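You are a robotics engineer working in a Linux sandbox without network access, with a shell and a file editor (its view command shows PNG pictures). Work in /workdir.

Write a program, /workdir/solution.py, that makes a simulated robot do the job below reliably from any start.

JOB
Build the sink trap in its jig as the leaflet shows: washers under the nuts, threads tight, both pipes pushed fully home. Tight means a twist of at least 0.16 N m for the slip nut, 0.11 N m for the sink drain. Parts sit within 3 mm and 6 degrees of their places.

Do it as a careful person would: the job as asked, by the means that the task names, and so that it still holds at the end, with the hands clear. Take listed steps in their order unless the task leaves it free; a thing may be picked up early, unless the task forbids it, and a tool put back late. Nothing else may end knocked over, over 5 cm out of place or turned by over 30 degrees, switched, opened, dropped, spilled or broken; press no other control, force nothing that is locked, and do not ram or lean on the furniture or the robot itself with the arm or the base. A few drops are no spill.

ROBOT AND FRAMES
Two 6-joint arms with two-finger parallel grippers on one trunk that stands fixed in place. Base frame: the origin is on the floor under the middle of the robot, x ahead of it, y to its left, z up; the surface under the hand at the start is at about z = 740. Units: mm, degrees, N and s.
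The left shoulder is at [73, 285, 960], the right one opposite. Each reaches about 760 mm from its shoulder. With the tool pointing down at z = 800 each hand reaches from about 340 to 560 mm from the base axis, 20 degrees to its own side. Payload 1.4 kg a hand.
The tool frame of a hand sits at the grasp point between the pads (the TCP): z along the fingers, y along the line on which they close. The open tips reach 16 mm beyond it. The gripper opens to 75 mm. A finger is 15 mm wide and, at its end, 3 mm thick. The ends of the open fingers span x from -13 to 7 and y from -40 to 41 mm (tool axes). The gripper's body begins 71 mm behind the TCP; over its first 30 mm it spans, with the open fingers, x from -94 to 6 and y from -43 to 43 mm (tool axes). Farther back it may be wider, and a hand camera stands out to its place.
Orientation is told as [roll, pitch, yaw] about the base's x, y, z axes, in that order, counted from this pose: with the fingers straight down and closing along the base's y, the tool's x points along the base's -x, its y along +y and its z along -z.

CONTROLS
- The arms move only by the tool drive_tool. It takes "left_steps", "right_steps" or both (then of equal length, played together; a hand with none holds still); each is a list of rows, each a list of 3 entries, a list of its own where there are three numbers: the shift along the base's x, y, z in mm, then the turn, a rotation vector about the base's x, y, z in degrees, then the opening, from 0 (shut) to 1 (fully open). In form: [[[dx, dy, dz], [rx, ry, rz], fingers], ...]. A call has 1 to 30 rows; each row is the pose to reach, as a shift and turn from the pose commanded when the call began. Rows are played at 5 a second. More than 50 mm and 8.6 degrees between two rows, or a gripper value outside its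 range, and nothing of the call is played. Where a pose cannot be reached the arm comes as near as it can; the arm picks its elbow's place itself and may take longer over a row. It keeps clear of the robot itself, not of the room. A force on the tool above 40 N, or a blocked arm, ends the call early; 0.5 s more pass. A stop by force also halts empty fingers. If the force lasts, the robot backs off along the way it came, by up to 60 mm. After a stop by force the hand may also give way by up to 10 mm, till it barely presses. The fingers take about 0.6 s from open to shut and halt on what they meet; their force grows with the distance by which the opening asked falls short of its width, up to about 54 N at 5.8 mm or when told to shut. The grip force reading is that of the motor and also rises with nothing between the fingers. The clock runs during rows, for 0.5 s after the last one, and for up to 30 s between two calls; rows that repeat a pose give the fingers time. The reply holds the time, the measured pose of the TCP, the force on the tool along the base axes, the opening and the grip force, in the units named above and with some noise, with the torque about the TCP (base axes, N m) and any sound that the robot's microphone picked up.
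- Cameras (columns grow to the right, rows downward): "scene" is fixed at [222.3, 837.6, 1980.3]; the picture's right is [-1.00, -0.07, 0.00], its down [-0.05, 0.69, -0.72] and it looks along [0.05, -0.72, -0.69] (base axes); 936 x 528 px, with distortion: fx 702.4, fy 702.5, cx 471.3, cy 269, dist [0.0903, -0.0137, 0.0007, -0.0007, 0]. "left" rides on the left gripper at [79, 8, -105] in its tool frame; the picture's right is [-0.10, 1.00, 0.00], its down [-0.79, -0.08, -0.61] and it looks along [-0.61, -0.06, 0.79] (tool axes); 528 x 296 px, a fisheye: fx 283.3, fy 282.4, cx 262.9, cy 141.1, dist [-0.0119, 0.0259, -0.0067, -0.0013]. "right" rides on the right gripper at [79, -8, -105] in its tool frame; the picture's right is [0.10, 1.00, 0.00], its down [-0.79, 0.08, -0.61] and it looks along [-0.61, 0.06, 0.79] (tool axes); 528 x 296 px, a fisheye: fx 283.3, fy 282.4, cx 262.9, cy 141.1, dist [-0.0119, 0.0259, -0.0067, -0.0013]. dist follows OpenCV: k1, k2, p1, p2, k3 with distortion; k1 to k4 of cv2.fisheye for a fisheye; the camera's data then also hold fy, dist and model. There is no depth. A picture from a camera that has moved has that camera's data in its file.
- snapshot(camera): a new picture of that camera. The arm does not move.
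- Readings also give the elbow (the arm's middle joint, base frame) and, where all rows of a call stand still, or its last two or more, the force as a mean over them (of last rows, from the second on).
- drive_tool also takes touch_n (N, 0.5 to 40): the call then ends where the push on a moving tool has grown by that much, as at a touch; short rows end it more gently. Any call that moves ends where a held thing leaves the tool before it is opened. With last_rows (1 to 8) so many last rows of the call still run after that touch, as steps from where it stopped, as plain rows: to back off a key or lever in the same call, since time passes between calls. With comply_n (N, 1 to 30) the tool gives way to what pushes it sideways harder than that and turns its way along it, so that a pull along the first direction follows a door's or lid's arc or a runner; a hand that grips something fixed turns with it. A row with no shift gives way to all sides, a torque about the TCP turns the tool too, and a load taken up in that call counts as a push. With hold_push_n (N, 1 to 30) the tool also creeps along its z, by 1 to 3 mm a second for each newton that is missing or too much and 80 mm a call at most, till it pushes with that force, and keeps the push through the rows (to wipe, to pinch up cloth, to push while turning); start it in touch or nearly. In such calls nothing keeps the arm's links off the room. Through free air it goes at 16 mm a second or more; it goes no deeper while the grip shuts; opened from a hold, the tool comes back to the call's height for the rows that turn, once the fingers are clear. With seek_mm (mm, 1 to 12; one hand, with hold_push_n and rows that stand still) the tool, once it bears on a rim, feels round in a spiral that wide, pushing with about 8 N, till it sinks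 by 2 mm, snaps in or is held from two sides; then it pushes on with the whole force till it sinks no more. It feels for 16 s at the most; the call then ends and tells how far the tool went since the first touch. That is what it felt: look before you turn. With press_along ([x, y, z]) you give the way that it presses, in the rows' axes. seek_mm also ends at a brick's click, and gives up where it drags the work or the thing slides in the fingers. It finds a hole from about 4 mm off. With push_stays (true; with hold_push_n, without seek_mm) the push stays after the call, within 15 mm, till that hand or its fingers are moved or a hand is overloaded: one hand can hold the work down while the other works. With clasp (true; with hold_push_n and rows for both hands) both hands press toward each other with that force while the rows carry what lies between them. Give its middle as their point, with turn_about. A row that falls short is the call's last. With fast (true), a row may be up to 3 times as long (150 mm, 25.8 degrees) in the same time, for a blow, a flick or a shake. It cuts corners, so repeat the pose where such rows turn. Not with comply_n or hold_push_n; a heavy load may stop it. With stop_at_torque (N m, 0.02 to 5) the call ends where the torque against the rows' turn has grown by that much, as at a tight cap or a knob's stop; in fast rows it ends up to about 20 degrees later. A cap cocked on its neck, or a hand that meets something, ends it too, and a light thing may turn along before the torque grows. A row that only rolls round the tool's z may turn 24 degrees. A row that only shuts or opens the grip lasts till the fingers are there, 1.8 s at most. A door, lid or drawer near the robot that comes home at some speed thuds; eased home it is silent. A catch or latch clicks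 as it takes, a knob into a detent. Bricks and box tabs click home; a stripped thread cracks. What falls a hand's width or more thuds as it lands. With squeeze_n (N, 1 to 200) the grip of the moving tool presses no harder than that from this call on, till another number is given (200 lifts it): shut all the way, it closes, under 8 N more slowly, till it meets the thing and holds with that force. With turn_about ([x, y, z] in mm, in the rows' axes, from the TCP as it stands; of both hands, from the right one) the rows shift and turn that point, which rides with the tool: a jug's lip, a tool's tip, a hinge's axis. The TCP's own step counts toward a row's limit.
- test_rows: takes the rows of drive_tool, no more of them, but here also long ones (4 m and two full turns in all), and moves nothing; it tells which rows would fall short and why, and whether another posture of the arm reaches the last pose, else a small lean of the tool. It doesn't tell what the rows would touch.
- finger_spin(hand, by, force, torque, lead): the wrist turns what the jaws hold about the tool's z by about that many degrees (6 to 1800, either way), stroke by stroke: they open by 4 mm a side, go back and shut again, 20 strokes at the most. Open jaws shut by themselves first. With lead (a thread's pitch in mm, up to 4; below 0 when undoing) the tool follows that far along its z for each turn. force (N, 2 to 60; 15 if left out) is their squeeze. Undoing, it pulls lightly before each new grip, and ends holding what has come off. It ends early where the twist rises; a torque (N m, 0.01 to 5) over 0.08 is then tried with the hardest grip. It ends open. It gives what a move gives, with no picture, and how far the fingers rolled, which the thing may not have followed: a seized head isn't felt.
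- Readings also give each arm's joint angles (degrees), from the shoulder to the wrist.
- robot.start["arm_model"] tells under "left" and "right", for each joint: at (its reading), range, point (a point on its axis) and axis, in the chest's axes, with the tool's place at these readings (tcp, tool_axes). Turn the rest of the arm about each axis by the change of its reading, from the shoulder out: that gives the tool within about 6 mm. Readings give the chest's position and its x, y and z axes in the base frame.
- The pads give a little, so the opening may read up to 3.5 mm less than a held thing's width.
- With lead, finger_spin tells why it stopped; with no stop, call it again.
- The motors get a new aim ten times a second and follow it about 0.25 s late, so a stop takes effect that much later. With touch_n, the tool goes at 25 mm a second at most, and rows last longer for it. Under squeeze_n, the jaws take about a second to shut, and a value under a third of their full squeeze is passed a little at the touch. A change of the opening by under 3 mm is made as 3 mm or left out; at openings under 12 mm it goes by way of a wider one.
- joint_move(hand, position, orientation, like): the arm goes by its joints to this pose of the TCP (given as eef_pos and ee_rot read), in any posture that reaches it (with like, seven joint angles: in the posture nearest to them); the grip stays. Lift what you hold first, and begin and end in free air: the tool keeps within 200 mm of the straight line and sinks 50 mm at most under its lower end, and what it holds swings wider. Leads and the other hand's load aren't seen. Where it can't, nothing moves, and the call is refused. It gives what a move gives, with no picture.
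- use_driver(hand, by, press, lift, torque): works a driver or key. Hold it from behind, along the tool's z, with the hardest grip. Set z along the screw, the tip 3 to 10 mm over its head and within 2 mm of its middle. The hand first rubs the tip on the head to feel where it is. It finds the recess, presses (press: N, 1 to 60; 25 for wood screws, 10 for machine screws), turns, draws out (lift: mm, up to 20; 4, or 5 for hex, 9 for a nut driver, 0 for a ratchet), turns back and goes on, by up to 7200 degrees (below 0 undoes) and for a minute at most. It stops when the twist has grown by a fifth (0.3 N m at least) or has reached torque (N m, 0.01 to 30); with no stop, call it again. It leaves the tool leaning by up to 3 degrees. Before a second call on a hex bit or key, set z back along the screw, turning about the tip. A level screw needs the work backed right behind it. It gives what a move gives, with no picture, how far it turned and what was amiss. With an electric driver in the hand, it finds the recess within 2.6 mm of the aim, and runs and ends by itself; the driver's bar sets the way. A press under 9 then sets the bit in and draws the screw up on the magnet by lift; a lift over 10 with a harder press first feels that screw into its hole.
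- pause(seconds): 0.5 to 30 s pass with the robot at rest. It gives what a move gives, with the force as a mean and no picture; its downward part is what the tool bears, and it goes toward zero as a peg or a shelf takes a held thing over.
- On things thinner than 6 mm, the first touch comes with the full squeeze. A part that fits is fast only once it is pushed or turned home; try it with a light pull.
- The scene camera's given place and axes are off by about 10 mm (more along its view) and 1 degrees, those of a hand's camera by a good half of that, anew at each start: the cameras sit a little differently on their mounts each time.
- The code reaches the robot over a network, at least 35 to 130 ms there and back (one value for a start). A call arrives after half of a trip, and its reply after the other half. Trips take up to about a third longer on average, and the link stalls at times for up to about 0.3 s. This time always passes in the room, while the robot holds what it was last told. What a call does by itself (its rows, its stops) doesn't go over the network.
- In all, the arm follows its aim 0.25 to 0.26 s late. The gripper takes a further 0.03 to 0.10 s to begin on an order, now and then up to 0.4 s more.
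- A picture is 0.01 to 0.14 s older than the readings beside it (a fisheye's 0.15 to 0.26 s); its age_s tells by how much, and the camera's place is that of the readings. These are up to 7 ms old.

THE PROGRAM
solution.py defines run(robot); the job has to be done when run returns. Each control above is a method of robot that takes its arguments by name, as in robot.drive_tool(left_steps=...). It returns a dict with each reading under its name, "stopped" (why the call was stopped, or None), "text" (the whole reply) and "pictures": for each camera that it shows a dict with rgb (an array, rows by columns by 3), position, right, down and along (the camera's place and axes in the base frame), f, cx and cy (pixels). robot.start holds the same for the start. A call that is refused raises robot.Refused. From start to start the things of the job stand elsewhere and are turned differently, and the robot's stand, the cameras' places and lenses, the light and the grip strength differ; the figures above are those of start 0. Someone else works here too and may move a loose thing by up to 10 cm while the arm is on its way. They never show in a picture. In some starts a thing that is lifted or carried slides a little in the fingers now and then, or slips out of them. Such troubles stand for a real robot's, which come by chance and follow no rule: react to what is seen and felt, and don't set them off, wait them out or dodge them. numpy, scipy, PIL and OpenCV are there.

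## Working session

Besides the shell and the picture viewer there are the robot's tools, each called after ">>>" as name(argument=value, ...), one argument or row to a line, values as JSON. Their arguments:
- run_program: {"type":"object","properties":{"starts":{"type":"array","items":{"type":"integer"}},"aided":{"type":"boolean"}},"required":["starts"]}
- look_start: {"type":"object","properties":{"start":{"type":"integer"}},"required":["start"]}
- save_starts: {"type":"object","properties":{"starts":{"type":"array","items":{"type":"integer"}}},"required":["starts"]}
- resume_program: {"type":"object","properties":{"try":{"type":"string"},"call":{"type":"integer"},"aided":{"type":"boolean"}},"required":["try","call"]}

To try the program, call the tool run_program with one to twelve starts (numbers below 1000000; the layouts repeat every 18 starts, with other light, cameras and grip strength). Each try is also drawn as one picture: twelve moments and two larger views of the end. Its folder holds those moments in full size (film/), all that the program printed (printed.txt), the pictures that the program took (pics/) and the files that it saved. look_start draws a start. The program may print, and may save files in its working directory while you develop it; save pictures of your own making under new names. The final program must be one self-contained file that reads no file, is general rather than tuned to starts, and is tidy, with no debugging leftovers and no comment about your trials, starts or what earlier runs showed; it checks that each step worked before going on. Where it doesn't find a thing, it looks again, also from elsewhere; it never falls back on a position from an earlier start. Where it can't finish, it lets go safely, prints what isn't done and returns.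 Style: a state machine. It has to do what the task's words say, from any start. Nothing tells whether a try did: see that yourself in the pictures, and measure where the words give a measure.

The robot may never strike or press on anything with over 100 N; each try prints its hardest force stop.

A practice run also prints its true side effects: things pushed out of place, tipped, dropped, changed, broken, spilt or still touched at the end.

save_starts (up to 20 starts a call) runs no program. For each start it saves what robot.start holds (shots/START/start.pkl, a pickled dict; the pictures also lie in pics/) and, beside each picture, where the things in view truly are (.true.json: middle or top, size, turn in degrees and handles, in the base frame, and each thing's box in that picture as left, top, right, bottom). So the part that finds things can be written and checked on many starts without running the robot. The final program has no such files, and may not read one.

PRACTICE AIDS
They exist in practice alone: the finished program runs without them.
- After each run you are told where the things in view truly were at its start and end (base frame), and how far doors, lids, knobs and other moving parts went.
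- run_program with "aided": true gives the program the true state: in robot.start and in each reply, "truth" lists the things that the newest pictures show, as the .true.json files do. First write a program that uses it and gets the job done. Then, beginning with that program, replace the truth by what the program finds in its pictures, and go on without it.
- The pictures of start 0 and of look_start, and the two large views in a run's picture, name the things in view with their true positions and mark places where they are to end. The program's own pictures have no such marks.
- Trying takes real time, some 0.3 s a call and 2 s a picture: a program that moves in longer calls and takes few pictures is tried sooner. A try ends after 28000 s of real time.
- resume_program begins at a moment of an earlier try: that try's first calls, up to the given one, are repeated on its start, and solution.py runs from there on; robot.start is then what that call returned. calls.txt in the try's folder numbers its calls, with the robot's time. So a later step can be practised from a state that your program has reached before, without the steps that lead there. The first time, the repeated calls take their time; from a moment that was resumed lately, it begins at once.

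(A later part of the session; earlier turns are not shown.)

```bash
cd /workdir/src; cat p_handle.py; cat ../dev/t26.py ../dev/t27.py ../dev/t28.py ../dev/t_mock.py
```

```text
# ---------------------------------------------------------------- taking, handing over and putting down

class Lost(Trouble):
    def __str__(self):
        return 'the %s is not where it should be' % self.args[0].name


class Shifted(Trouble):
    def __str__(self):
        return 'the %s lies a little way from where it was' % self.args[0].name


def checked(stopped, doing):
    if stopped:
        raise Trouble('the hand was stopped while %s' % doing)


def find_thread(bench, part):
    """Look at the tailpiece till it is clear which end is threaded, and make that its upper end."""
    pictures, votes = [], 0.0
    for _ in range(5):
        for picture in bench.look_at(part.middle, len(pictures) + 1, pictures):
            pictures.append(picture)
            score, pose = bench.judge(part, part.pose, [picture])
            if score < 0.45:
                raise Lost(part)
            votes += thread_vote(picture, inv(picture.pose) @ pose, in_camera(picture, bench.screens(picture.arm, part)))
            note('log', 'thread', score, votes)
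        if len(pictures) > 1 and abs(votes) > 1.5:
            break
    if abs(votes) < 0.8:
        raise Trouble('the thread of the %s cannot be made out' % part.name)
    if votes < 0:
        part.pose = part.pose @ about(part.shape.middle, rot_x(180))


def stand_off(bench, move):
    """Bring a hand, opened as planned, to where it begins to reach for a part."""
    arm = move.arm
    arm.grip(move.opening)
    bench.go(arm, arm.links.joints(move.backed(move.tool)))


def reach_in(bench, part, move, planned, doubt):
    """From the stand-off, put the open fingers round the part, watching it on the way."""
    arm = move.arm
    gauge = Gauge(bench, arm, part, doubt)
    aim = Aim(PAD, UP, across=1.6 * part.leeway, along=part.leeway, tilt=2.0, spin=2.0)

    def goal():
        return likeness(part, part.pose, planned) @ move.grip

    way = UP if move.from_above else move.tool[:3, 2]
    on_the_way = Aim(PAD, way, across=max(0.2 * (move.opening - move.width), 1.6), along=4.0, tilt=3.0)
    checked(arm.glide(move.backed(goal())), 'reaching for the ' + part.name)
    for back in (22.0, 8.0):
        checked(arm.glide(move.backed(goal(), back)), 'reaching for the ' + part.name)
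        arm.settle(move.backed(goal(), back), on_the_way)
        if gauge.look()[part] < 0.35:
            raise Lost(part)
    arm.settle(goal(), aim)
    gauge.look()
    if norm(difference(arm.tool(), goal())[3:]) > 9:
        raise Trouble('the %s has tipped' % part.name)
    left = arm.settle(goal(), aim)
    note('reached', arm, left, difference(arm.tool(), goal()))
    if left > 4:
        raise Trouble('the fingers did not get round the ' + part.name)


def close_on(part, move):
    """Shut the fingers on the part and note how it lies in them. A hard pinch at arm's length would shoot it away."""
    arm = move.arm
    hold = inv(arm.tool()) @ part.pose
    arm.grip(0.0, min(part.squeeze, 7.5) if move.is_strained() and part.is_round else part.squeeze)
    note('closed', arm, move.width)
    if not max(move.width - 7, 1.5) < arm.opening < move.width + 4:
        raise Trouble('the fingers did not close on the ' + part.name)
    slip = as_nudge(likeness(part, hold, inv(move.grip)) @ move.grip) * [1, 0, 1, 0, 1, 0]
    arm.held, arm.hold, arm.width = part, nudge(slip) @ inv(move.grip), move.width


def is_empty(arm):
    return arm.opening < max(arm.width - 9, 1.5)


def sees_hold(bench, arm):
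    """Whether the part is still in the hand; if it has slid there, this finds out how."""
    hold, best = arm.hold, (0.4, arm.hold)
    for doubt in () if is_empty(arm) else (GRIPPED, SLID, SLID, 2 * SLID):
        arm.hold = hold
        support = Gauge(bench, arm, in_hand=doubt).look()[arm.held]
        if support > best[0] + 0.05:
            best = support, arm.hold
        if support > 0.66:
            break
    support, arm.hold = best
    return support > 0.45


def check_hold(bench, arm):
    if not sees_hold(bench, arm):
        raise Trouble('the %s has slipped' % arm.held.name)


def let_go(arm, opening):
    """Open the hand and draw it back."""
    part = arm.held
    arm.grip(opening)
    arm.held = None
    checked(arm.glide(drawn_back(arm.tool())), 'leaving the ' + part.name)


def come_to(bench, part, move):
    """Bring the fingers to a loose part, making sure on the way of where it lies."""
    arm, planned = move.arm, part.pose
    bench.park(arm.other)
    stand_off(bench, move)
    picture = bench.look(arm)
    score, pose = bench.judge(part, part.pose, [picture])
    note('spotted', part, score, pose, picture)
    if score > 0.45:
        part.pose = pose
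    elif score < 0.15 or part.colour != CHROME or Gauge(bench, arm, part, LOOSE).look()[part] < 0.62:
        raise Lost(part)
    if norm(part.middle - apply(planned, part.shape.middle)) > 18:
        raise Shifted(part)
    reach_in(bench, part, move, planned, LOOSE)


def pick(bench, part, move):
    come_to(bench, part, move)
    close_on(part, move)
    checked(move.arm.glide(shift(LIFT * UP) @ move.arm.tool()), 'lifting the ' + part.name)
    check_hold(bench, move.arm)


def drag(bench, part, move):
    arm = move.arm
    come_to(bench, part, move)
    checked(arm.glide(shift(move.way) @ arm.tool(), pace=5), 'drawing the ' + part.name)
    part.pose = shift(0.9 * move.way) @ part.pose
    checked(arm.glide(shift(LIFT * UP - 0.1 * move.way) @ arm.tool()), 'leaving the ' + part.name)
    score, pose = bench.judge(part, part.pose, [bench.look(arm)])
    note('log', 'dragged', score, (pose - part.pose)[:3, 3])
    if score < 0.45:
        raise Lost(part)
    part.pose = bench.grounded(part, pose)


def hand_over(bench, part, move):
    taker, giver = move.arm, move.arm.other
    bench.park(taker)
    bench.go(giver, giver.links.joints(move.tool))
    check_hold(bench, giver)
    part.pose = planned = giver.tool() @ giver.hold
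    stand_off(bench, move._replace(tool=planned @ move.grip))
    Gauge(bench, taker, part, HANDED).look()
    reach_in(bench, part, move, planned, HANDED)
    close_on(part, move)
    let_go(giver, min(giver.width + 20, FULL_OPENING))
    check_hold(bench, taker)
    bench.park(giver)


def put(bench, part, move):
    arm, rest = move.arm, move.tool @ inv(move.grip)
    bench.park(arm.other)
    bench.go(arm, arm.links.joints(shift(LIFT * UP) @ move.tool))
    check_hold(bench, arm)
    goal = likeness(part, rest, arm.tool() @ arm.hold) @ inv(arm.hold)
    checked(arm.glide(shift(4 * UP) @ goal), 'putting down the ' + part.name)
    arm.settle(shift(4 * UP) @ goal, Aim(PAD, across=3))
    checked(arm.glide(shift(-1.5 * UP) @ goal, pace=4), 'putting down the ' + part.name)
    part.pose = rest
    let_go(arm, move.opening)


def retreat(bench, arm):
    """Get a hand out of a tight spot: upward if it holds something, else opened and backward."""
    if arm.held is None and arm.fingers == 0 and arm.opening > 3:
        arm.grip(arm.opening + 13)
    if gaps(arm_balls(arm, arm.joints(), tool_balls(arm)), bench.obstacles(arm) + [CLUTTER] * (arm.held is None)) < 15:
        goals = [shift(way * UP) @ arm.tool() if arm.held else drawn_back(arm.tool(), way) for way in (40.0, 25.0, 10.0)]
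        for goal in [goal for goal in goals if joint_margin(arm.links.joints(goal)) > 0][:1]:
            arm.glide(goal)


def set_down(bench, arm):
    """Lay what the hand holds on a free spot of the table, however it lies in the fingers."""
    part, balls, options = arm.held, tool_balls(arm, min(arm.opening + 16, FULL_OPENING)), []
    for spot in bench.free_spots(part, True):
        turns = outward(heading(spot - arm.links.base), bench.chance.uniform(-10, 50, 200), bench.chance.uniform(-115, 115, 200))
        low = np.min(moved_balls(turns, balls) @ [0, 0, 1, -1.0], -1)
        middles = apply(turns, [apply(arm.hold, part.shape.middle)])[:, 0]
        tools = shift(np.column_stack([spot[:2] - middles[:, :2], TABLE_Z + 8 - low])) @ turns
        costs = middles[:, 2] - low + sum(0.1 * posture_cost(arm.links.joints(shift(up * UP) @ tools)) for up in (0, 60))
        costs[gaps(arm_balls(arm, arm.links.joints(tools), balls), bench.obstacles(arm, as_parked=True)) < 7] = np.inf
        options.append((costs.min(), tools[np.argmin(costs)]))
    cost, tool = min(options, key=lambda option: option[0], default=(np.inf, None))
    if np.isinf(cost):
        raise Trouble('there is nowhere to put the %s down' % part.name)
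    bench.park(arm.other)
    bench.go(arm, arm.links.joints(shift(60 * UP) @ tool))
    arm.glide(tool, pace=6)
    part.lose(apply(arm.tool() @ arm.hold, part.shape.middle))
    let_go(arm, arm.opening + 16)
from rp import *
from sheet import pics
from multiprocessing import Pool
exec(open('t25.py').read().split('for s,(c')[0])
TRUE=R
def built(s):
    job=Job(Mock()); b=job.bench; c,yaw=TRUE[s][:2]; b.jig.pose=shift(*c,740)@rot_z(yaw)
    for p in b.parts: p.mark(True,p.goal()); p.done=True; p.fast=p.how in (SCREWED_ON,PUSHED_IN)
    b.part(FLANGE).local=b.part(FLANGE).local@shift(-1.6,0,0)
    return b
def prep(s):
    b=built(s); run='079_start%d'%s; out=[]; fs=pics(run)
    for side,arm in zip(('left','right'),b.arms):
        ns=[int(os.path.basename(f).split('_')[0]) for f in fs if side in f][1:9]
        seat_camera(arm,[replay(run,n,b)[1] for n in ns])
    for f in fs[-7:]:
        n=int(os.path.basename(f).split('_')[0]); arm,p=replay(run,n,b,71.)
        T=inv(p.pose)@b.jig.pose; things=[b.jig]+[q for q in b.parts if not q.is_soft]
        def placed(T): return [(t.shape,T@inv(b.jig.pose)@t.pose) for t in things]
        def outs(T):
            pl=placed(T); return [Outline(p,*one,[o for o in pl if o is not one]) for one in pl]
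        o=Outline(p,JIG,T,placed(T)[1:],spacing=5); oa=Outline(p,WALL_ARM,inv(p.pose)@b.part(WALL_ARM).pose,spacing=4)
        G=(slid(o,T,45,3) if o.count>30 else [])+([U@inv(b.part(WALL_ARM).pose)@b.jig.pose for U in slid(oa,inv(p.pose)@b.part(WALL_ARM).pose,45,2)] if oa.count>20 else [])
        best=(0,None,0)
        for U in G:
            for st in ((10,8,6),(5,3,2)):
                x,_=fit(lambda x:[V for _,V in placed(U@nudge(x))],outs(U),[20,20,20,5,5,5],st); U=U@nudge(x)
            O=outs(U); sup=np.average([o.support(V) for o,(_,V) in zip(O,placed(U))],weights=[o.count+1e-6 for o in O])
            if sup>best[0]: best=(sup,U,O[0].count)
        if best[0]>.6:
            p.pose=b.jig.pose@inv(best[1]); p.arm=None; p.n=n; out.append(p)
            e=apply(inv(b.jig.pose),p.pose[:3,3]); print(s,n,arm.name,'%.2f'%best[0],'jig',best[2],'eye',e.round(0),flush=True)
        else: print(s,n,'failed %.2f'%best[0])
    pickle.dump(out,open('/tmp/last%d.pkl'%s,'wb'))
if __name__=='__main__':
    with Pool(2) as pool: pool.map(prep,list(TRUE))
from t26 import *
def joint(b,pictures,cam=(3,3,3,.6,.6,.6),bendp=(0.3,0.3,0.3,2.0,2.0,0.6),pipe=(.06,.06,.15,.2,.2),drop=(),stages=((4,3),(2,2))):
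    things=[t for t in [b.jig]+[q for q in b.parts if not q.is_soft] if t.shape not in drop]
    bend,arm,tail,fl=map(b.part,(BEND,WALL_ARM,TAILPIECE,FLANGE))
    free={bend:bendp,arm:(*pipe,2.),tail:(*pipe,.1),fl:(.4,.4,3,2,2,.1),b.part(STRAINER):(.6,.6,.5,1,1,.1)}
    def pose_of(t,N): return t.pose if t is b.jig else pose_of(t.base,N)@t.local@about(t.pivot,N.get(t,IDENTITY))
    def poses_of(x):
        n=list(map(nudge,x.reshape(-1,6))); N=dict(zip(free,n)); P=np.array([pose_of(t,N) for t in things])
        return np.concatenate([c@inv(p.pose)@P for p,c in zip(pictures,n[len(free):])])
    spread=np.concatenate([*free.values()]+[cam]*len(pictures)); x=np.zeros(len(spread))
    for st in stages:
        O=[]
        for p,P in zip(pictures,np.split(poses_of(x),len(pictures))):
            pl=[(t.shape,T) for t,T in zip(things,P)]; O+=[Outline(p,*one,[o for o in pl if o is not one]) for one in pl]
        x,H=fit(poses_of,O,spread,st,x)
    N=dict(zip(free,map(nudge,x.reshape(-1,6))))
    return [apply(inv(b.jig.pose)@pose_of(b.part(s),N),np.array(m,float)) for s,m in ((FLANGE,(0,0,8)),(WALL_ARM,(70,0,37)),(DRAIN,(0,0,19.5)),(STRAINER,(0,0,16.7)))],x,np.sqrt(np.diag(np.linalg.inv(H)))
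def truth(s):
    c,yaw,*P=TRUE[s]; T=shift(*c,740)@rot_z(yaw)
    return [apply(inv(T),np.array(p,float)) if p else np.full(3,np.nan) for p in P]
def one(a):
    s,kw,sel=a; b=built(s); ps=pickle.load(open('/tmp/last%d.pkl'%s,'rb')); ps=ps[sel]
    est,x,sd=joint(b,ps,**kw); return s,np.array(est),np.array(truth(s)),x,sd
if __name__=='__main__':
  with Pool(2) as pool:
    for kw,sel in (({},slice(-6,None)),):
        r=pool.map(one,[(s,kw,sel) for s in TRUE]); E=[]
        for s,est,tr,x,sd in r:
            print(s,'bend',x[:6],'sd',sd[3:6],'swing %.1f'%x[11],'| flange',est[0].round(1),tr[0].round(1),'drain',est[2].round(1),tr[2].round(1)); E.append(est-tr)
        E=np.array(E); print('mean',np.nanmean(E,0).round(2).tolist(),'\nsd',np.nanstd(E,0).round(2).tolist())
from t27 import *
K=dict(cam=(8,8,8,2,2,2),pipe=(.15,.15,.3,.5,.5),stages=((5,3),(2,2)))
V={'all6':(K,slice(-6,None)),'first4':(K,slice(-6,-2)),'last4':(K,slice(-4,None))}
if __name__=='__main__':
  with Pool(2) as pool:
    for k,(kw,sel) in V.items():
        r=pool.map(one,[(s,kw,sel) for s in TRUE]); E=np.array([est-tr for s,est,tr,x,sd in r])
        print(k,'flange',np.nanmean(E,0)[0],np.nanstd(E,0)[0],'drain',np.nanmean(E,0)[2],np.nanstd(E,0)[2],'strainer',np.nanmean(E,0)[3],np.nanstd(E,0)[3],'\n   drain y',E[:,2,1].round(1),'flange y',E[:,0,1].round(1),'swing',np.array([x[11] for *_,x,sd in r]).round(1),'yaw',np.array([x[5] for *_,x,sd in r]).round(1))
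"""dry run against an ideal robot without pictures, to catch slips of the pen"""
from plan0 import *
import inspect as ins, core
class Ideal:
    class Refused(Exception): pass
    def __init__(s):
        s.start=Mock.start; s.t=0; s.strokes=0
    def attach(s,job): s.job=job; s.q={a.name:a.q.copy() for a in job.bench.arms}; s.w={'left':75,'right':75}; s.k={a.name:a.links for a in job.bench.arms}; s.true={n:q.copy() for n,q in s.q.items()}
    def reply(s):
        r=dict(stopped=None,time=s.t); names=[f.function for f in ins.stack(0)]
        for n,q in s.true.items():
            T=s.k[n].tool(q); r[n+'_eef_pos']=T[:3,3]; r[n+'_ee_rot']=Rotation.from_matrix((T@TOOL_DOWN)[:3,:3]).as_euler('xyz',degrees=True)
            r[n+'_joint angles']=np.insert(q,2,0); r[n+'_gripper_width']=s.w[n]; r[n+'_contact_force']=[0,0,0]; r[n+'_grip_force']=0
            r[n+'_torque']=[0,0,.4*('turn' in names and s.strokes>2)]
        if 'push' in names: r['heard']='snap'
        if 'turn' in names and 'grip' in names: s.strokes+=.5
        if 'let_go' in names: s.strokes=0
        return r
    def joint_move(s,hand,position,orientation,like): s.q[hand]=np.delete(like,2); s.true[hand]=s.q[hand].copy(); return s.reply()
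    def drive_tool(s,squeeze_n=None,**k):
        (key,rows),=k.items(); n=key[:-6]; assert len(rows)<=30; T0=s.k[n].tool(s.q[n]); prev=np.zeros(6); arm=next(a for a in s.job.bench.arms if a.name==n)
        fr={f.function:f.frame for f in ins.stack(0)}
        for d,r,f in rows:
            x=np.array(d+r); assert norm(x[:3]-prev[:3])<50 and norm(difference(displaced(T0,prev),displaced(T0,x))[3:])<8.6; prev=x
            s.q[n]=s.k[n].joints(displaced(T0,x)); s.t+=.2; c=s.q[n]-arm.balance(s.q[n]); b=arm.band(c)
            if 'push' not in fr and 'shake' not in fr: s.true[n]=np.clip(s.true[n],c-b,c+b)
        if 'shake' in fr: s.true[n]=arm.readings_for(arm.links.joints(fr['shake'].f_locals['goals'][-1]))
        if f>0: s.w[n]=75*f
        elif 'close_on' in fr: s.w[n]=fr['close_on'].f_locals['move'].width-1
        elif 'take_hold' in fr: s.w[n]=fr['take_hold'].f_locals['self'].width-1
        s.t+=.5
        return s.reply()
def look(g,touched=False):
    g.support={t:.9 for t in g.watched()}; g.in_view={t:100 for t in g.support}; p=g.target
    if isinstance(p,Part) and p.fitted and 'let_go' in [f.function for f in ins.stack(0)]+['let_go']*(p.how!=SCREWED_ON and p.how!=PUSHED_IN): p.local=likeness(p,p.place,p.local)
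    return g.support
Gauge.look=look; Bench.look=lambda s,a:None; Bench.judge=lambda s,t,g,*a,**k:(.9,g); Job.look_for_thread=lambda s:(setattr(s,'thread_known',True),s.plan)[1]
core.watch_flange=lambda b,f:(setattr(f,"local",f.place),True)[1]
NOTES['spotted']=lambda *a:None; NOTES['state']=lambda j,s:log('STATE',s.__name__,j.part.name if j.part else '')
for s in sys.argv[1:]:
    job=load(s); robot=Ideal(); robot.attach(job); R[0]=Proxy(robot); open('log.txt','w')
    for a in job.bench.arms: a.robot=R[0]
    t=time.time(); job.run(job.foresee); print(s,'sim %.0f cpu %.0f'%(robot.t,time.time()-t),R[0].n); os.system('grep TROUBLE log.txt')
    bend=job.bench.parts[0]
    for lean in ((1.5,-3,0),(1.5,.2,0)):
        bend.local=bend.place@about(bend.pivot,turn(np.array(lean,float))); r=job.bench.righting(); job.stand_upright(); print(r,'->',job.bench.righting())
    os.system('grep shove log.txt | tail -12')
```

```bash
cd /workdir/src; cat a_geom.py c_vision.py; cat ../dev/t25.py ../dev/rp.py
```

```text
import collections
import contextlib
import copy
import functools
import heapq
import itertools

import cv2
import numpy as np
from scipy.optimize import least_squares, minimize
from scipy.spatial import ConvexHull
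from scipy.spatial.distance import cdist
from scipy.spatial.transform import Rotation

cv2.setNumThreads(1)

# ---------------------------------------------------------------- geometry
# Lengths are mm, angles degrees, poses 4 x 4 matrices (or stacks of them).

TABLE_Z = 740.0
UP = np.array([0.0, 0.0, 1.0])
IDENTITY = np.eye(4)


def unit(v):
    v = np.asarray(v, float)
    return v / (np.linalg.norm(v, axis=-1, keepdims=True) + 1e-12)


def norm(v):
    return float(np.linalg.norm(v))


def heading(v):
    return float(np.degrees(np.arctan2(v[1], v[0])))


def angle_between(a, b):
    return float(np.degrees(np.arccos(np.clip(unit(a) @ unit(b), -1, 1))))


def identities(shape):
    T = np.empty(shape + (4, 4))
    T[...] = IDENTITY
    return T


def shift(x, y=None, z=None):
    v = np.asarray(x if y is None else (x, y, z), float)
    T = identities(v.shape[:-1])
    T[..., :3, 3] = v
    return T


def axis_turn(i, j, angle):
    angle = np.radians(angle)
    T = identities(np.shape(angle))
    T[..., i, i] = T[..., j, j] = np.cos(angle)
    T[..., j, i] = np.sin(angle)
    T[..., i, j] = -T[..., j, i]
    return T


def rot_x(angle):
    return axis_turn(1, 2, angle)


def rot_y(angle):
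    return axis_turn(2, 0, angle)


def rot_z(angle):
    return axis_turn(0, 1, angle)


def turn(vector):
    T = np.eye(4)
    T[:3, :3] = cv2.Rodrigues(np.radians(np.asarray(vector, float)))[0]
    return T


def turn_vector(T):
    return Rotation.from_matrix(T[:3, :3]).as_rotvec(degrees=True)


def nudge(v):
    """Pose from a shift (first three numbers) and a rotation vector (last three)."""
    T = turn(v[3:6])
    T[:3, 3] = v[:3]
    return T


def as_nudge(T):
    """Inverse of nudge, for turns well under 90 degrees."""
    v = (T[..., [2, 0, 1], [1, 2, 0]] - T[..., [1, 2, 0], [2, 0, 1]]) / 2
    sine = np.sqrt(np.sum(v * v, -1)) + 1e-12
    angle = np.degrees(np.arctan2(sine, (T[..., 0, 0] + T[..., 1, 1] + T[..., 2, 2] - 1) / 2))
    return np.concatenate([T[..., :3, 3], v * (angle / sine)[..., None]], -1)


def inv(T):
    back = identities(T.shape[:-2])
    back[..., :3, :3] = T[..., :3, :3].swapaxes(-1, -2)
    back[..., :3, 3:] = -back[..., :3, :3] @ T[..., :3, 3:]
    return back


def apply(T, points):
    """Points moved by one pose, or a list of points moved by each pose of a stack."""
    return np.asarray(points, float) @ T[..., :3, :3].swapaxes(-1, -2) + (T[:3, 3] if T.ndim == 2 else T[..., None, :3, 3])


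def about(point, T):
    """The turn T carried out about a point."""
    return shift(point) @ T @ shift(-np.asarray(point, float))


def swing(a, b):
    """The least turn that takes direction a to direction b."""
    axis = np.cross(unit(a), unit(b))
    if norm(axis) < 1e-9:
        axis = np.cross(a, [1.0, 0.1, 0.0])
    return turn(unit(axis) * angle_between(a, b))


def difference(A, B):
    """Shift and rotation vector, in base axes, that lead from pose A to pose B."""
    return np.concatenate([B[:3, 3] - A[:3, 3], turn_vector(B @ inv(A))])


def displaced(T, v):
    moved = turn(v[3:6]) @ T
    moved[:3, 3] = T[:3, 3] + v[:3]
    return moved


def blend(A, B, share):
    return displaced(A, difference(A, B) * share)


def spun(pose, like):
    """A pose turned about its own z till it is as much like another as it can be."""
    M = inv(pose) @ like
    return pose @ rot_z(np.degrees(np.arctan2(M[1, 0] - M[0, 1], M[0, 0] + M[1, 1])))


# ---------------------------------------------------------------- pictures and model fitting

class Picture:
    """One camera picture with its lens model and edge gradients."""

    def __init__(self, data):
        self.rgb = np.asarray(data['rgb'])
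        self.height, self.width = self.rgb.shape[:2]
        self.focal = np.array([data['f'], data.get('fy', data['f'])], float)
        self.centre = np.array([data['cx'], data['cy']], float)
        self.dist = np.array(data.get('dist', np.zeros(5)), float)
        self.fisheye = data.get('model') == 'fisheye'
        u, _, vt = np.linalg.svd(np.array([data['right'], data['down'], data['along']], float).T)
        self.told = shift(data['position'])
        self.told[:3, :3] = u @ vt
        self.pose = self.told
        self.free = np.zeros((self.height, self.width), bool)
        self.free[2:-2, 2:-2] = True

    def project(self, X):
        """Pixels of points given in the camera's frame."""
        k = self.dist
        if self.fisheye:
            r = np.hypot(X[..., 0], X[..., 1]) + 1e-9
            t = np.minimum(np.arctan2(r, X[..., 2]), 1.3)
            s = t * t
            scale = t * (1 + s * (k[0] + s * (k[1] + s * (k[2] + s * k[3])))) / r
            return X[..., :2] * scale[..., None] * self.focal + self.centre
        depth = np.maximum(X[..., 2], 0.4 * np.hypot(X[..., 0], X[..., 1]) + 1e-6)
        x, y = X[..., 0] / depth, X[..., 1] / depth
        s = x * x + y * y
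        g = 1 + s * (k[0] + s * (k[1] + s * k[4]))
        return np.stack([x * g + 2 * k[2] * x * y + k[3] * (s + 2 * x * x),
                         y * g + k[2] * (s + 2 * y * y) + 2 * k[3] * x * y], -1) * self.focal + self.centre

    def pixels(self, P):
        return self.project(apply(inv(self.pose), P))

    def rays(self, uv):
        """Directions, in the camera's frame, through pixels."""
        uv = np.asarray(uv, float)
        K = np.array([[self.focal[0], 0, self.centre[0]], [0, self.focal[1], self.centre[1]], [0, 0, 1]])
        undistort = cv2.fisheye.undistortPoints if self.fisheye else cv2.undistortPoints
        n = undistort(uv.reshape(-1, 1, 2), K, self.dist).reshape(uv.shape)
        return unit(np.concatenate([n, np.ones(n.shape[:-1] + (1,))], -1))

    def on_level(self, uv, z):
        ray = self.rays(uv) @ self.pose[:3, :3].T
        return self.pose[:3, 3] + ray * ((z - self.pose[2, 3]) / np.minimum(ray[..., 2], -0.02))[..., None]

    def shows(self, uv):
        i = np.round(uv).astype(int)
        return self.free[np.clip(i[..., 1], 0, self.height - 1), np.clip(i[..., 0], 0, self.width - 1)]

    def paint(self, image, corners, value):
        """Fill the place of a flat face, given in the camera's frame, in an image of this picture's size."""
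        rim = np.linspace(corners, np.roll(corners, -1, 0), 7).swapaxes(0, 1).reshape(-1, 3)
        cv2.fillPoly(image, [np.round(self.project(rim)).astype(np.int32)], value)

    @functools.lru_cache(maxsize=8)
    def gradients(self):
        """Slopes of brightness and of two colour contrasts, and the local brightness to scale them by."""
        rgb = self.rgb.astype(np.float32)
        grey = rgb.mean(2)
        colour = np.dstack([rgb[..., 0] - rgb[..., 1], 0.6 * (rgb[..., 2] - rgb[..., :2].mean(2))])
        layers = np.dstack([cv2.GaussianBlur(grey, (0, 0), 0.6), 1.6 * cv2.GaussianBlur(colour, (0, 0), 0.9)])
        return (cv2.Scharr(layers, -1, 1, 0) / 32, cv2.Scharr(layers, -1, 0, 1) / 32,
                cv2.GaussianBlur(grey, (0, 0), 4) + 0.3 * float(np.median(grey)) + 5)

    @functools.lru_cache(maxsize=2)
    def ridges(self):
        """For eight directions of the normal, how near each pixel is to a clear edge (0 to 1)."""
        gx, gy, level = self.gradients()
        pixels, maps = plane_grid(np.arange(self.width), np.arange(self.height), 0)[..., :2], []
        for c, s in np.float32(rot_z(22.5 * np.arange(8))[:, :2, 0]):
            edge = np.sqrt(np.maximum(np.sum((gx * c + gy * s) ** 2 - 2 * (gy * c - gx * s) ** 2, -1), 0))
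            peak = edge >= np.maximum(sample(edge, pixels + (c, s)), sample(edge, pixels - (c, s)))
            ridge = peak * np.clip((edge / level - 0.012) / 0.08, 0, 1) ** 0.7
            maps.append(np.max([share * cv2.dilate(ridge, cv2.getStructuringElement(cv2.MORPH_ELLIPSE, (size, size)))
                                for size, share in ((1, 1.0), (3, 0.7), (5, 0.35), (7, 0.15))], 0))
        return np.where(self.free, np.array(maps), np.float32(0.25))

    @functools.lru_cache(maxsize=4)
    def close_to(self, hue):
        return cv2.dilate((self.hues == hue).astype(np.float32), cv2.getStructuringElement(cv2.MORPH_ELLIPSE, (5, 5)))

    def edge_strength(self, uv, normal):
        """How strong an edge with these normals is at pixels uv (points by samples by 2)."""
        gx, gy, level = (sample(layer, uv) for layer in self.gradients())
        nx, ny = normal[:, 0, None, None], normal[:, 1, None, None]
        across, along = np.sum((gx * nx + gy * ny) ** 2, -1), np.sum((gy * nx - gx * ny) ** 2, -1)
        return np.sqrt(np.maximum(across - 2 * along, 0)), level


def plane_grid(xs, ys, z):
    x, y = np.meshgrid(xs, ys)
    return np.stack([x, y, np.full(x.shape, float(z))], -1)


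def sample(image, uv):
    uv = uv.astype(np.float32)
    return cv2.remap(image, uv[..., 0], uv[..., 1], cv2.INTER_LINEAR, borderMode=cv2.BORDER_REPLICATE)


class Outline:
    """The visible edges of a shape in one picture, to be matched with the picture's edges."""
    FAINT, CLEAR = 0.012, 0.05

    def __init__(self, picture, shape, T, others=(), spacing=3.0, mask=True):
        """T is the shape's pose in the camera's frame; others are (shape, pose in that frame)."""
        self.picture, self.hue = picture, shape.hue
        eye = inv(T)[:3, 3]
        P, along = shape.edges(eye, spacing * norm(eye - shape.middle) / picture.focal[0])
        uv = picture.project(apply(T, P))
        inside = np.all((uv > 2) & (uv < [picture.width - 3, picture.height - 3]), 1)
        self.masked = mask
        length = np.linalg.norm(np.cross(along, unit(eye - P)), axis=1)
        evenly = np.diff(np.floor(np.cumsum(np.minimum(1.2 * length, 1))), prepend=0) > 0
        keep = (picture.shows(uv) if mask else inside) & (length > 0.2) & evenly
        P, along = P[keep], along[keep]
        keep = ~shape.hides(P, eye)
        P, along = P[keep], along[keep]
        for other, U in others:
            keep = ~other.hides(apply(inv(U) @ T, P), inv(U)[:3, 3])
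            P, along = P[keep], along[keep]
        self.points, self.along, self.count = P, along, len(P)

    def projected(self, T):
        uv = self.picture.project(apply(T, self.points))
        d = unit(self.picture.project(apply(T, self.points + 0.1 * self.along)) - uv)
        return uv, np.stack([d[:, 1], -d[:, 0]], 1)

    def match_at(self, T, offsets):
        """Mean edge match (0 to 1) of the outline when shifted by each of the pixel offsets."""
        uv, normal = self.projected(T)
        every = max(1, self.count // 150)
        uv, normal = uv[::every, None] + offsets, normal[::every]
        strength, level = self.picture.edge_strength(uv, normal)
        match = np.clip((strength / level - 0.5 * self.FAINT) / self.CLEAR, 0, 1) ** 0.7
        return (np.where(self.picture.shows(uv), match, 0.15) if self.masked else match).mean(0)

    def search(self, T, doubt, chance):
        """The nudge of the shape, within about the covariance `doubt`, that best lays the outline on edges."""
        picture, every = self.picture, max(1, self.count // 80)
        P, normal = self.points[::every], self.projected(T)[1][::every]
        ridges = picture.ridges() * (1.0 if self.hue is None else picture.close_to(self.hue))
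        direction = np.round(np.degrees(np.arctan2(normal[:, 1], normal[:, 0])) / 22.5).astype(int) % 8
        motions = np.array([np.tile(e, (len(P), 1)) for e in np.eye(3)] + [np.radians(np.cross(e, P)) for e in np.eye(3)]) @ T[:3, :3].T
        X, prior = apply(T, P), np.linalg.inv(doubt)
        J = np.sum((picture.project(X + 0.01 * motions) - picture.project(X)) * normal, -1) * 100
        nudges = chance.multivariate_normal(np.zeros(6), 2 * doubt, 4000)
        for blur in (3.0, 1.6, 1.0, 0.6, 0.0):
            u, v = np.moveaxis(np.round(picture.project(X + np.tensordot(nudges, motions, 1))).astype(int), -1, 0)
            match = ridges[direction, v.clip(0, picture.height - 1), u.clip(0, picture.width - 1)].mean(1)
            best = nudges[np.argsort(0.005 * np.sum(nudges @ prior * nudges, 1) - match)[:int(10 + 30 * blur)]]
            if blur:
                scatter = np.linalg.inv((2 + 4 / blur) * prior + 3 * J @ J.T / (len(P) * blur ** 2))
                nudges = np.vstack([best, chance.choice(best, 1200) + chance.multivariate_normal(np.zeros(6), scatter, 1200)])
        return best[0]

    def seek(self, T, reach):
        """Find up to three picture edges near each outline point."""
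        self.uv, self.normal = self.projected(T)
        steps = np.arange(-reach - 0.5, reach + 0.75, 0.5)
        spots = self.uv[:, None] + self.normal[:, None] * steps[:, None]
        side = np.stack([-self.normal[:, 1], self.normal[:, 0]], 1)[:, None]
        s, level = self.picture.edge_strength(spots, self.normal)
        s = (s + sum(self.picture.edge_strength(spots + k * side, self.normal)[0] for k in (-1.2, 1.2))) / 3
        a, b, c = s[:, :-2], s[:, 1:-1], s[:, 2:]
        peak = np.where((b > a) & (b >= c), b / level[:, 1:-1], 0)
        if self.masked:
            peak *= self.picture.shows(spots[:, 1:-1])
        if self.hue is not None:
            peak *= sample(self.picture.close_to(self.hue), spots[:, 1:-1])
        place = steps[1:-1] + 0.25 * (c - a) / np.maximum(2 * b - a - c, 1e-6)
        best = np.argsort(-peak, 1)[:, :3]
        peak, self.found = np.take_along_axis(peak, best, 1), np.take_along_axis(place, best, 1)
        self.worth = np.clip((peak - self.FAINT) / self.CLEAR, 0, 1) ** 0.7 * (0.4 + 0.6 * peak / (peak[:, :1] + 1e-9))

    def errors(self, T, scale):
        """Distance of each point from its best edge, and the weight of that match."""
        moved = np.sum((self.picture.project(apply(T, self.points)) - self.uv) * self.normal, 1)
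        error = moved[:, None] - self.found
        weight = self.worth / (1 + (error / scale) ** 2) ** 2
        best = np.argmax(weight, 1)[:, None]
        return np.take_along_axis(error, best, 1)[:, 0], np.take_along_axis(weight, best, 1)[:, 0]

    def equations(self, T, scale):
        """Normal equations for a nudge of the shape in its own frame."""
        error, weight = self.errors(T, scale)
        X = apply(T, self.points)
        uv = self.picture.project(X)
        slope = np.stack([np.sum((self.picture.project(X + 0.01 * e) - uv) * self.normal, 1) for e in np.eye(3)], 1)
        slope = 100 * slope @ T[:3, :3]
        J = np.hstack([slope, np.radians(np.cross(self.points, slope))])
        weight = weight / (1.3 * max(scale, 1.0)) ** 2
        return J.T @ (J * weight[:, None]), J.T @ (error * weight)

    def support(self, T):
        """Share of the outline that lies on picture edges."""
        if self.count < 8:
            return 0.0
        self.seek(T, 2)
        error, weight = self.errors(T, 1.5)
        return float(np.mean((np.abs(error) < 1.2) & (weight > 0.1)))


def linearised(poses_of, x):
    """The poses for the numbers x, and how each pose is nudged by each number."""
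    poses = np.array(poses_of(x))
    return poses, np.stack([1e3 * as_nudge(inv(poses) @ np.array(poses_of(x + 1e-3 * e))) for e in np.eye(len(x))], -1)


def sought(poses_of, outlines, doubt, x, chance):
    """Numbers near x, within the covariance `doubt`, found by a wide search for each outline that is not None."""
    change = np.zeros(len(x))
    for outline, T, chain in zip(outlines, *linearised(poses_of, x)):
        if outline is not None and outline.count >= 20:
            own = chain @ doubt @ chain.T + 1e-4 * np.eye(6)
            change += doubt @ chain.T @ np.linalg.solve(own, outline.search(T, own, chance) - chain @ change)
    return x + change


def fit(poses_of, outlines, spread, stages, x=None):
    """Find the numbers x, expected within `spread` of zero, for which poses_of(x) lays the outlines on the edges.

    Returns x and its information matrix.
    """
    prior = np.diag(1.0 / np.square(spread)) if np.ndim(spread) == 1 else spread
    x = np.zeros(len(prior)) if x is None else np.array(x, float)
    H = prior
    for reach in stages:
        poses, chains = linearised(poses_of, x)
        used = [i for i, outline in enumerate(outlines) if outline.count >= 8]
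        for i in used:
            outlines[i].seek(poses[i], reach)
        for scale in (0.7 * reach, 0.5 * reach, 0.4 * reach):
            H, g = prior.copy(), prior @ x
            for i in used:
                A, b = outlines[i].equations(poses[i], scale)
                H += chains[i].T @ A @ chains[i]
                g += chains[i].T @ b
            x = x - np.linalg.solve(H, g)
            poses = poses_of(x)
    return x, H


def pixel_offsets(radius, step):
    line = np.arange(-int(radius / step), int(radius / step) + 1) * step
    offsets = np.stack(np.meshgrid(line, line), -1).reshape(-1, 2).astype(float)
    return offsets[np.hypot(*offsets.T) <= radius + 1e-6]


def slid(outline, T, radius, count=1):
    """The best poses, best first, that result from sliding the outline over the picture by up to `radius` pixels."""
    offsets = pixel_offsets(radius, 1.5)
    match = outline.match_at(T, offsets) * (1 - 0.2 * (np.hypot(*offsets.T) / radius) ** 2)
    middle = outline.picture.project(apply(T, outline.points.mean(0)))
    poses = []
    for _ in range(count):
        best = offsets[np.argmax(match)]
        match[np.hypot(*(offsets - best).T) < 5] = -1
        poses.append(swing(*outline.picture.rays(np.array([middle, middle + best]))) @ T)
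    return poses
import numpy as np
# true end positions as reported: bend, yaw of the jig, then flange, wall arm, drain, strainer
R={210:((510,-25),-90,(510,-188,907),(510,-135,879),(510,14,947),(510,14,971)),
211:((510,-125),-90,(513,-287,908),(512,-235,879),(512,-86,947),(511,-85,971)),
212:((510,-25),-90,(511,-185,909),(511,-135,880),(511,15,947),(511,15,970)),
213:((510,-25),-90,(510,-186,908),(510,-135,880),(510,15,947),(509,15,970)),
215:((378.9,-413.7),-135,(268,-528,910),(303,-492,881),(410,-385,946),(410,-386,970)),
216:((343.3,-449.3),-135,(234,-564,910),(268,-528,881),(375,-422,946),(376,-423,970)),
217:((510,-25),-90,(511,-186,909),(510,-135,880),(508,15,947),None),
218:((510,75),-90,(513,-85,909),(512,-34,880),(511,116,947),(511,116,970)),
219:((510,25),-90,(508,-134,909),(509,-84,881),(510,66,947),(510,66,970)),
220:((510,75),-90,(510,-84,908),(510,-35,880),(511,115,947),(511,115,970)),
221:((560,25),-90,(561,-134,908),(561,-85,880),(562,65,947),(563,65,970))}
for s,(c,yaw,*P) in R.items():
    u=np.array([np.cos(np.radians(yaw)),np.sin(np.radians(yaw))]); v=np.array([-u[1],u[0]]); out=[]
    for name,p,x,z in zip(('flange','arm','drain','strainer'),P,(160,110,-40,-40),(909,880,947,970.5)):
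        if p is None: out.append(name+' not listed'); continue
        d=np.array(p[:2])-c-x*u; out.append('%s %.1f (along %+.1f across %+.1f)'%(name,np.linalg.norm([*d,p[2]-z]),d@u,d@v))
    print(s,'; '.join(out))
from plan0 import *
def replay(run,n,b,opening=75.):
    f=glob.glob('/workdir/runs/%s/pics/%03d_*.json'%(run,n))[0]; d=json.load(open(f)); arm=b.arms['right' in f]
    d['rgb']=cv2.imread(f[:-4]+'png')[...,::-1].copy()
    C=Picture(d).told; T=C@inv(nominal_seat(arm.side)); arm.q=arm.links.joints(T); arm.command=arm.q+arm.bias; arm.opening=opening; arm.drift=np.zeros(6)
    p=HandPicture(d,arm); p.place(); b.label(p); return arm,p
if __name__=='__main__':
    job=Job(Mock()); b=job.bench; b.jig.pose=shift(560,25,740)@rot_z(-90); dr=b.part(DRAIN); ims=[]
    for run,ns in (('071_start113',((1233,45),(1235,22),(1238,8),(1242,0),(1254,45),(1255,22),(1257,8),(1267,0))),('071_start117',((166,45),(168,22),(171,8),(173,0)))):
      for n,back in ns:
        arm,p=replay(run,n,b); rim=apply(arm.tool(),np.array(PAD)+back*UP); guess=shift(rim-38*UP); dr.pose=guess
        out=[]
        for reach in (20,45):
            s,T=locate(dr,guess,[p],[],reach,.25,b.chance); out.append('%d: %.2f %s'%(reach,s,(apply(inv(arm.tool()),apply(T,38*UP))-PAD-back*UP).round(0)))
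        b.look=lambda a:p; g=Gauge(b,arm,dr,LOOSE); s=g.look()[dr]
        m=silhouette_match(p,dr,inv(arm.tool()@arm.seat)@dr.pose,[],2)[0]
        print(n,out,'gauge %.2f'%s,(apply(inv(arm.tool()),apply(dr.pose,38*UP))-PAD-back*UP).round(0),'match %.2f'%m)
```

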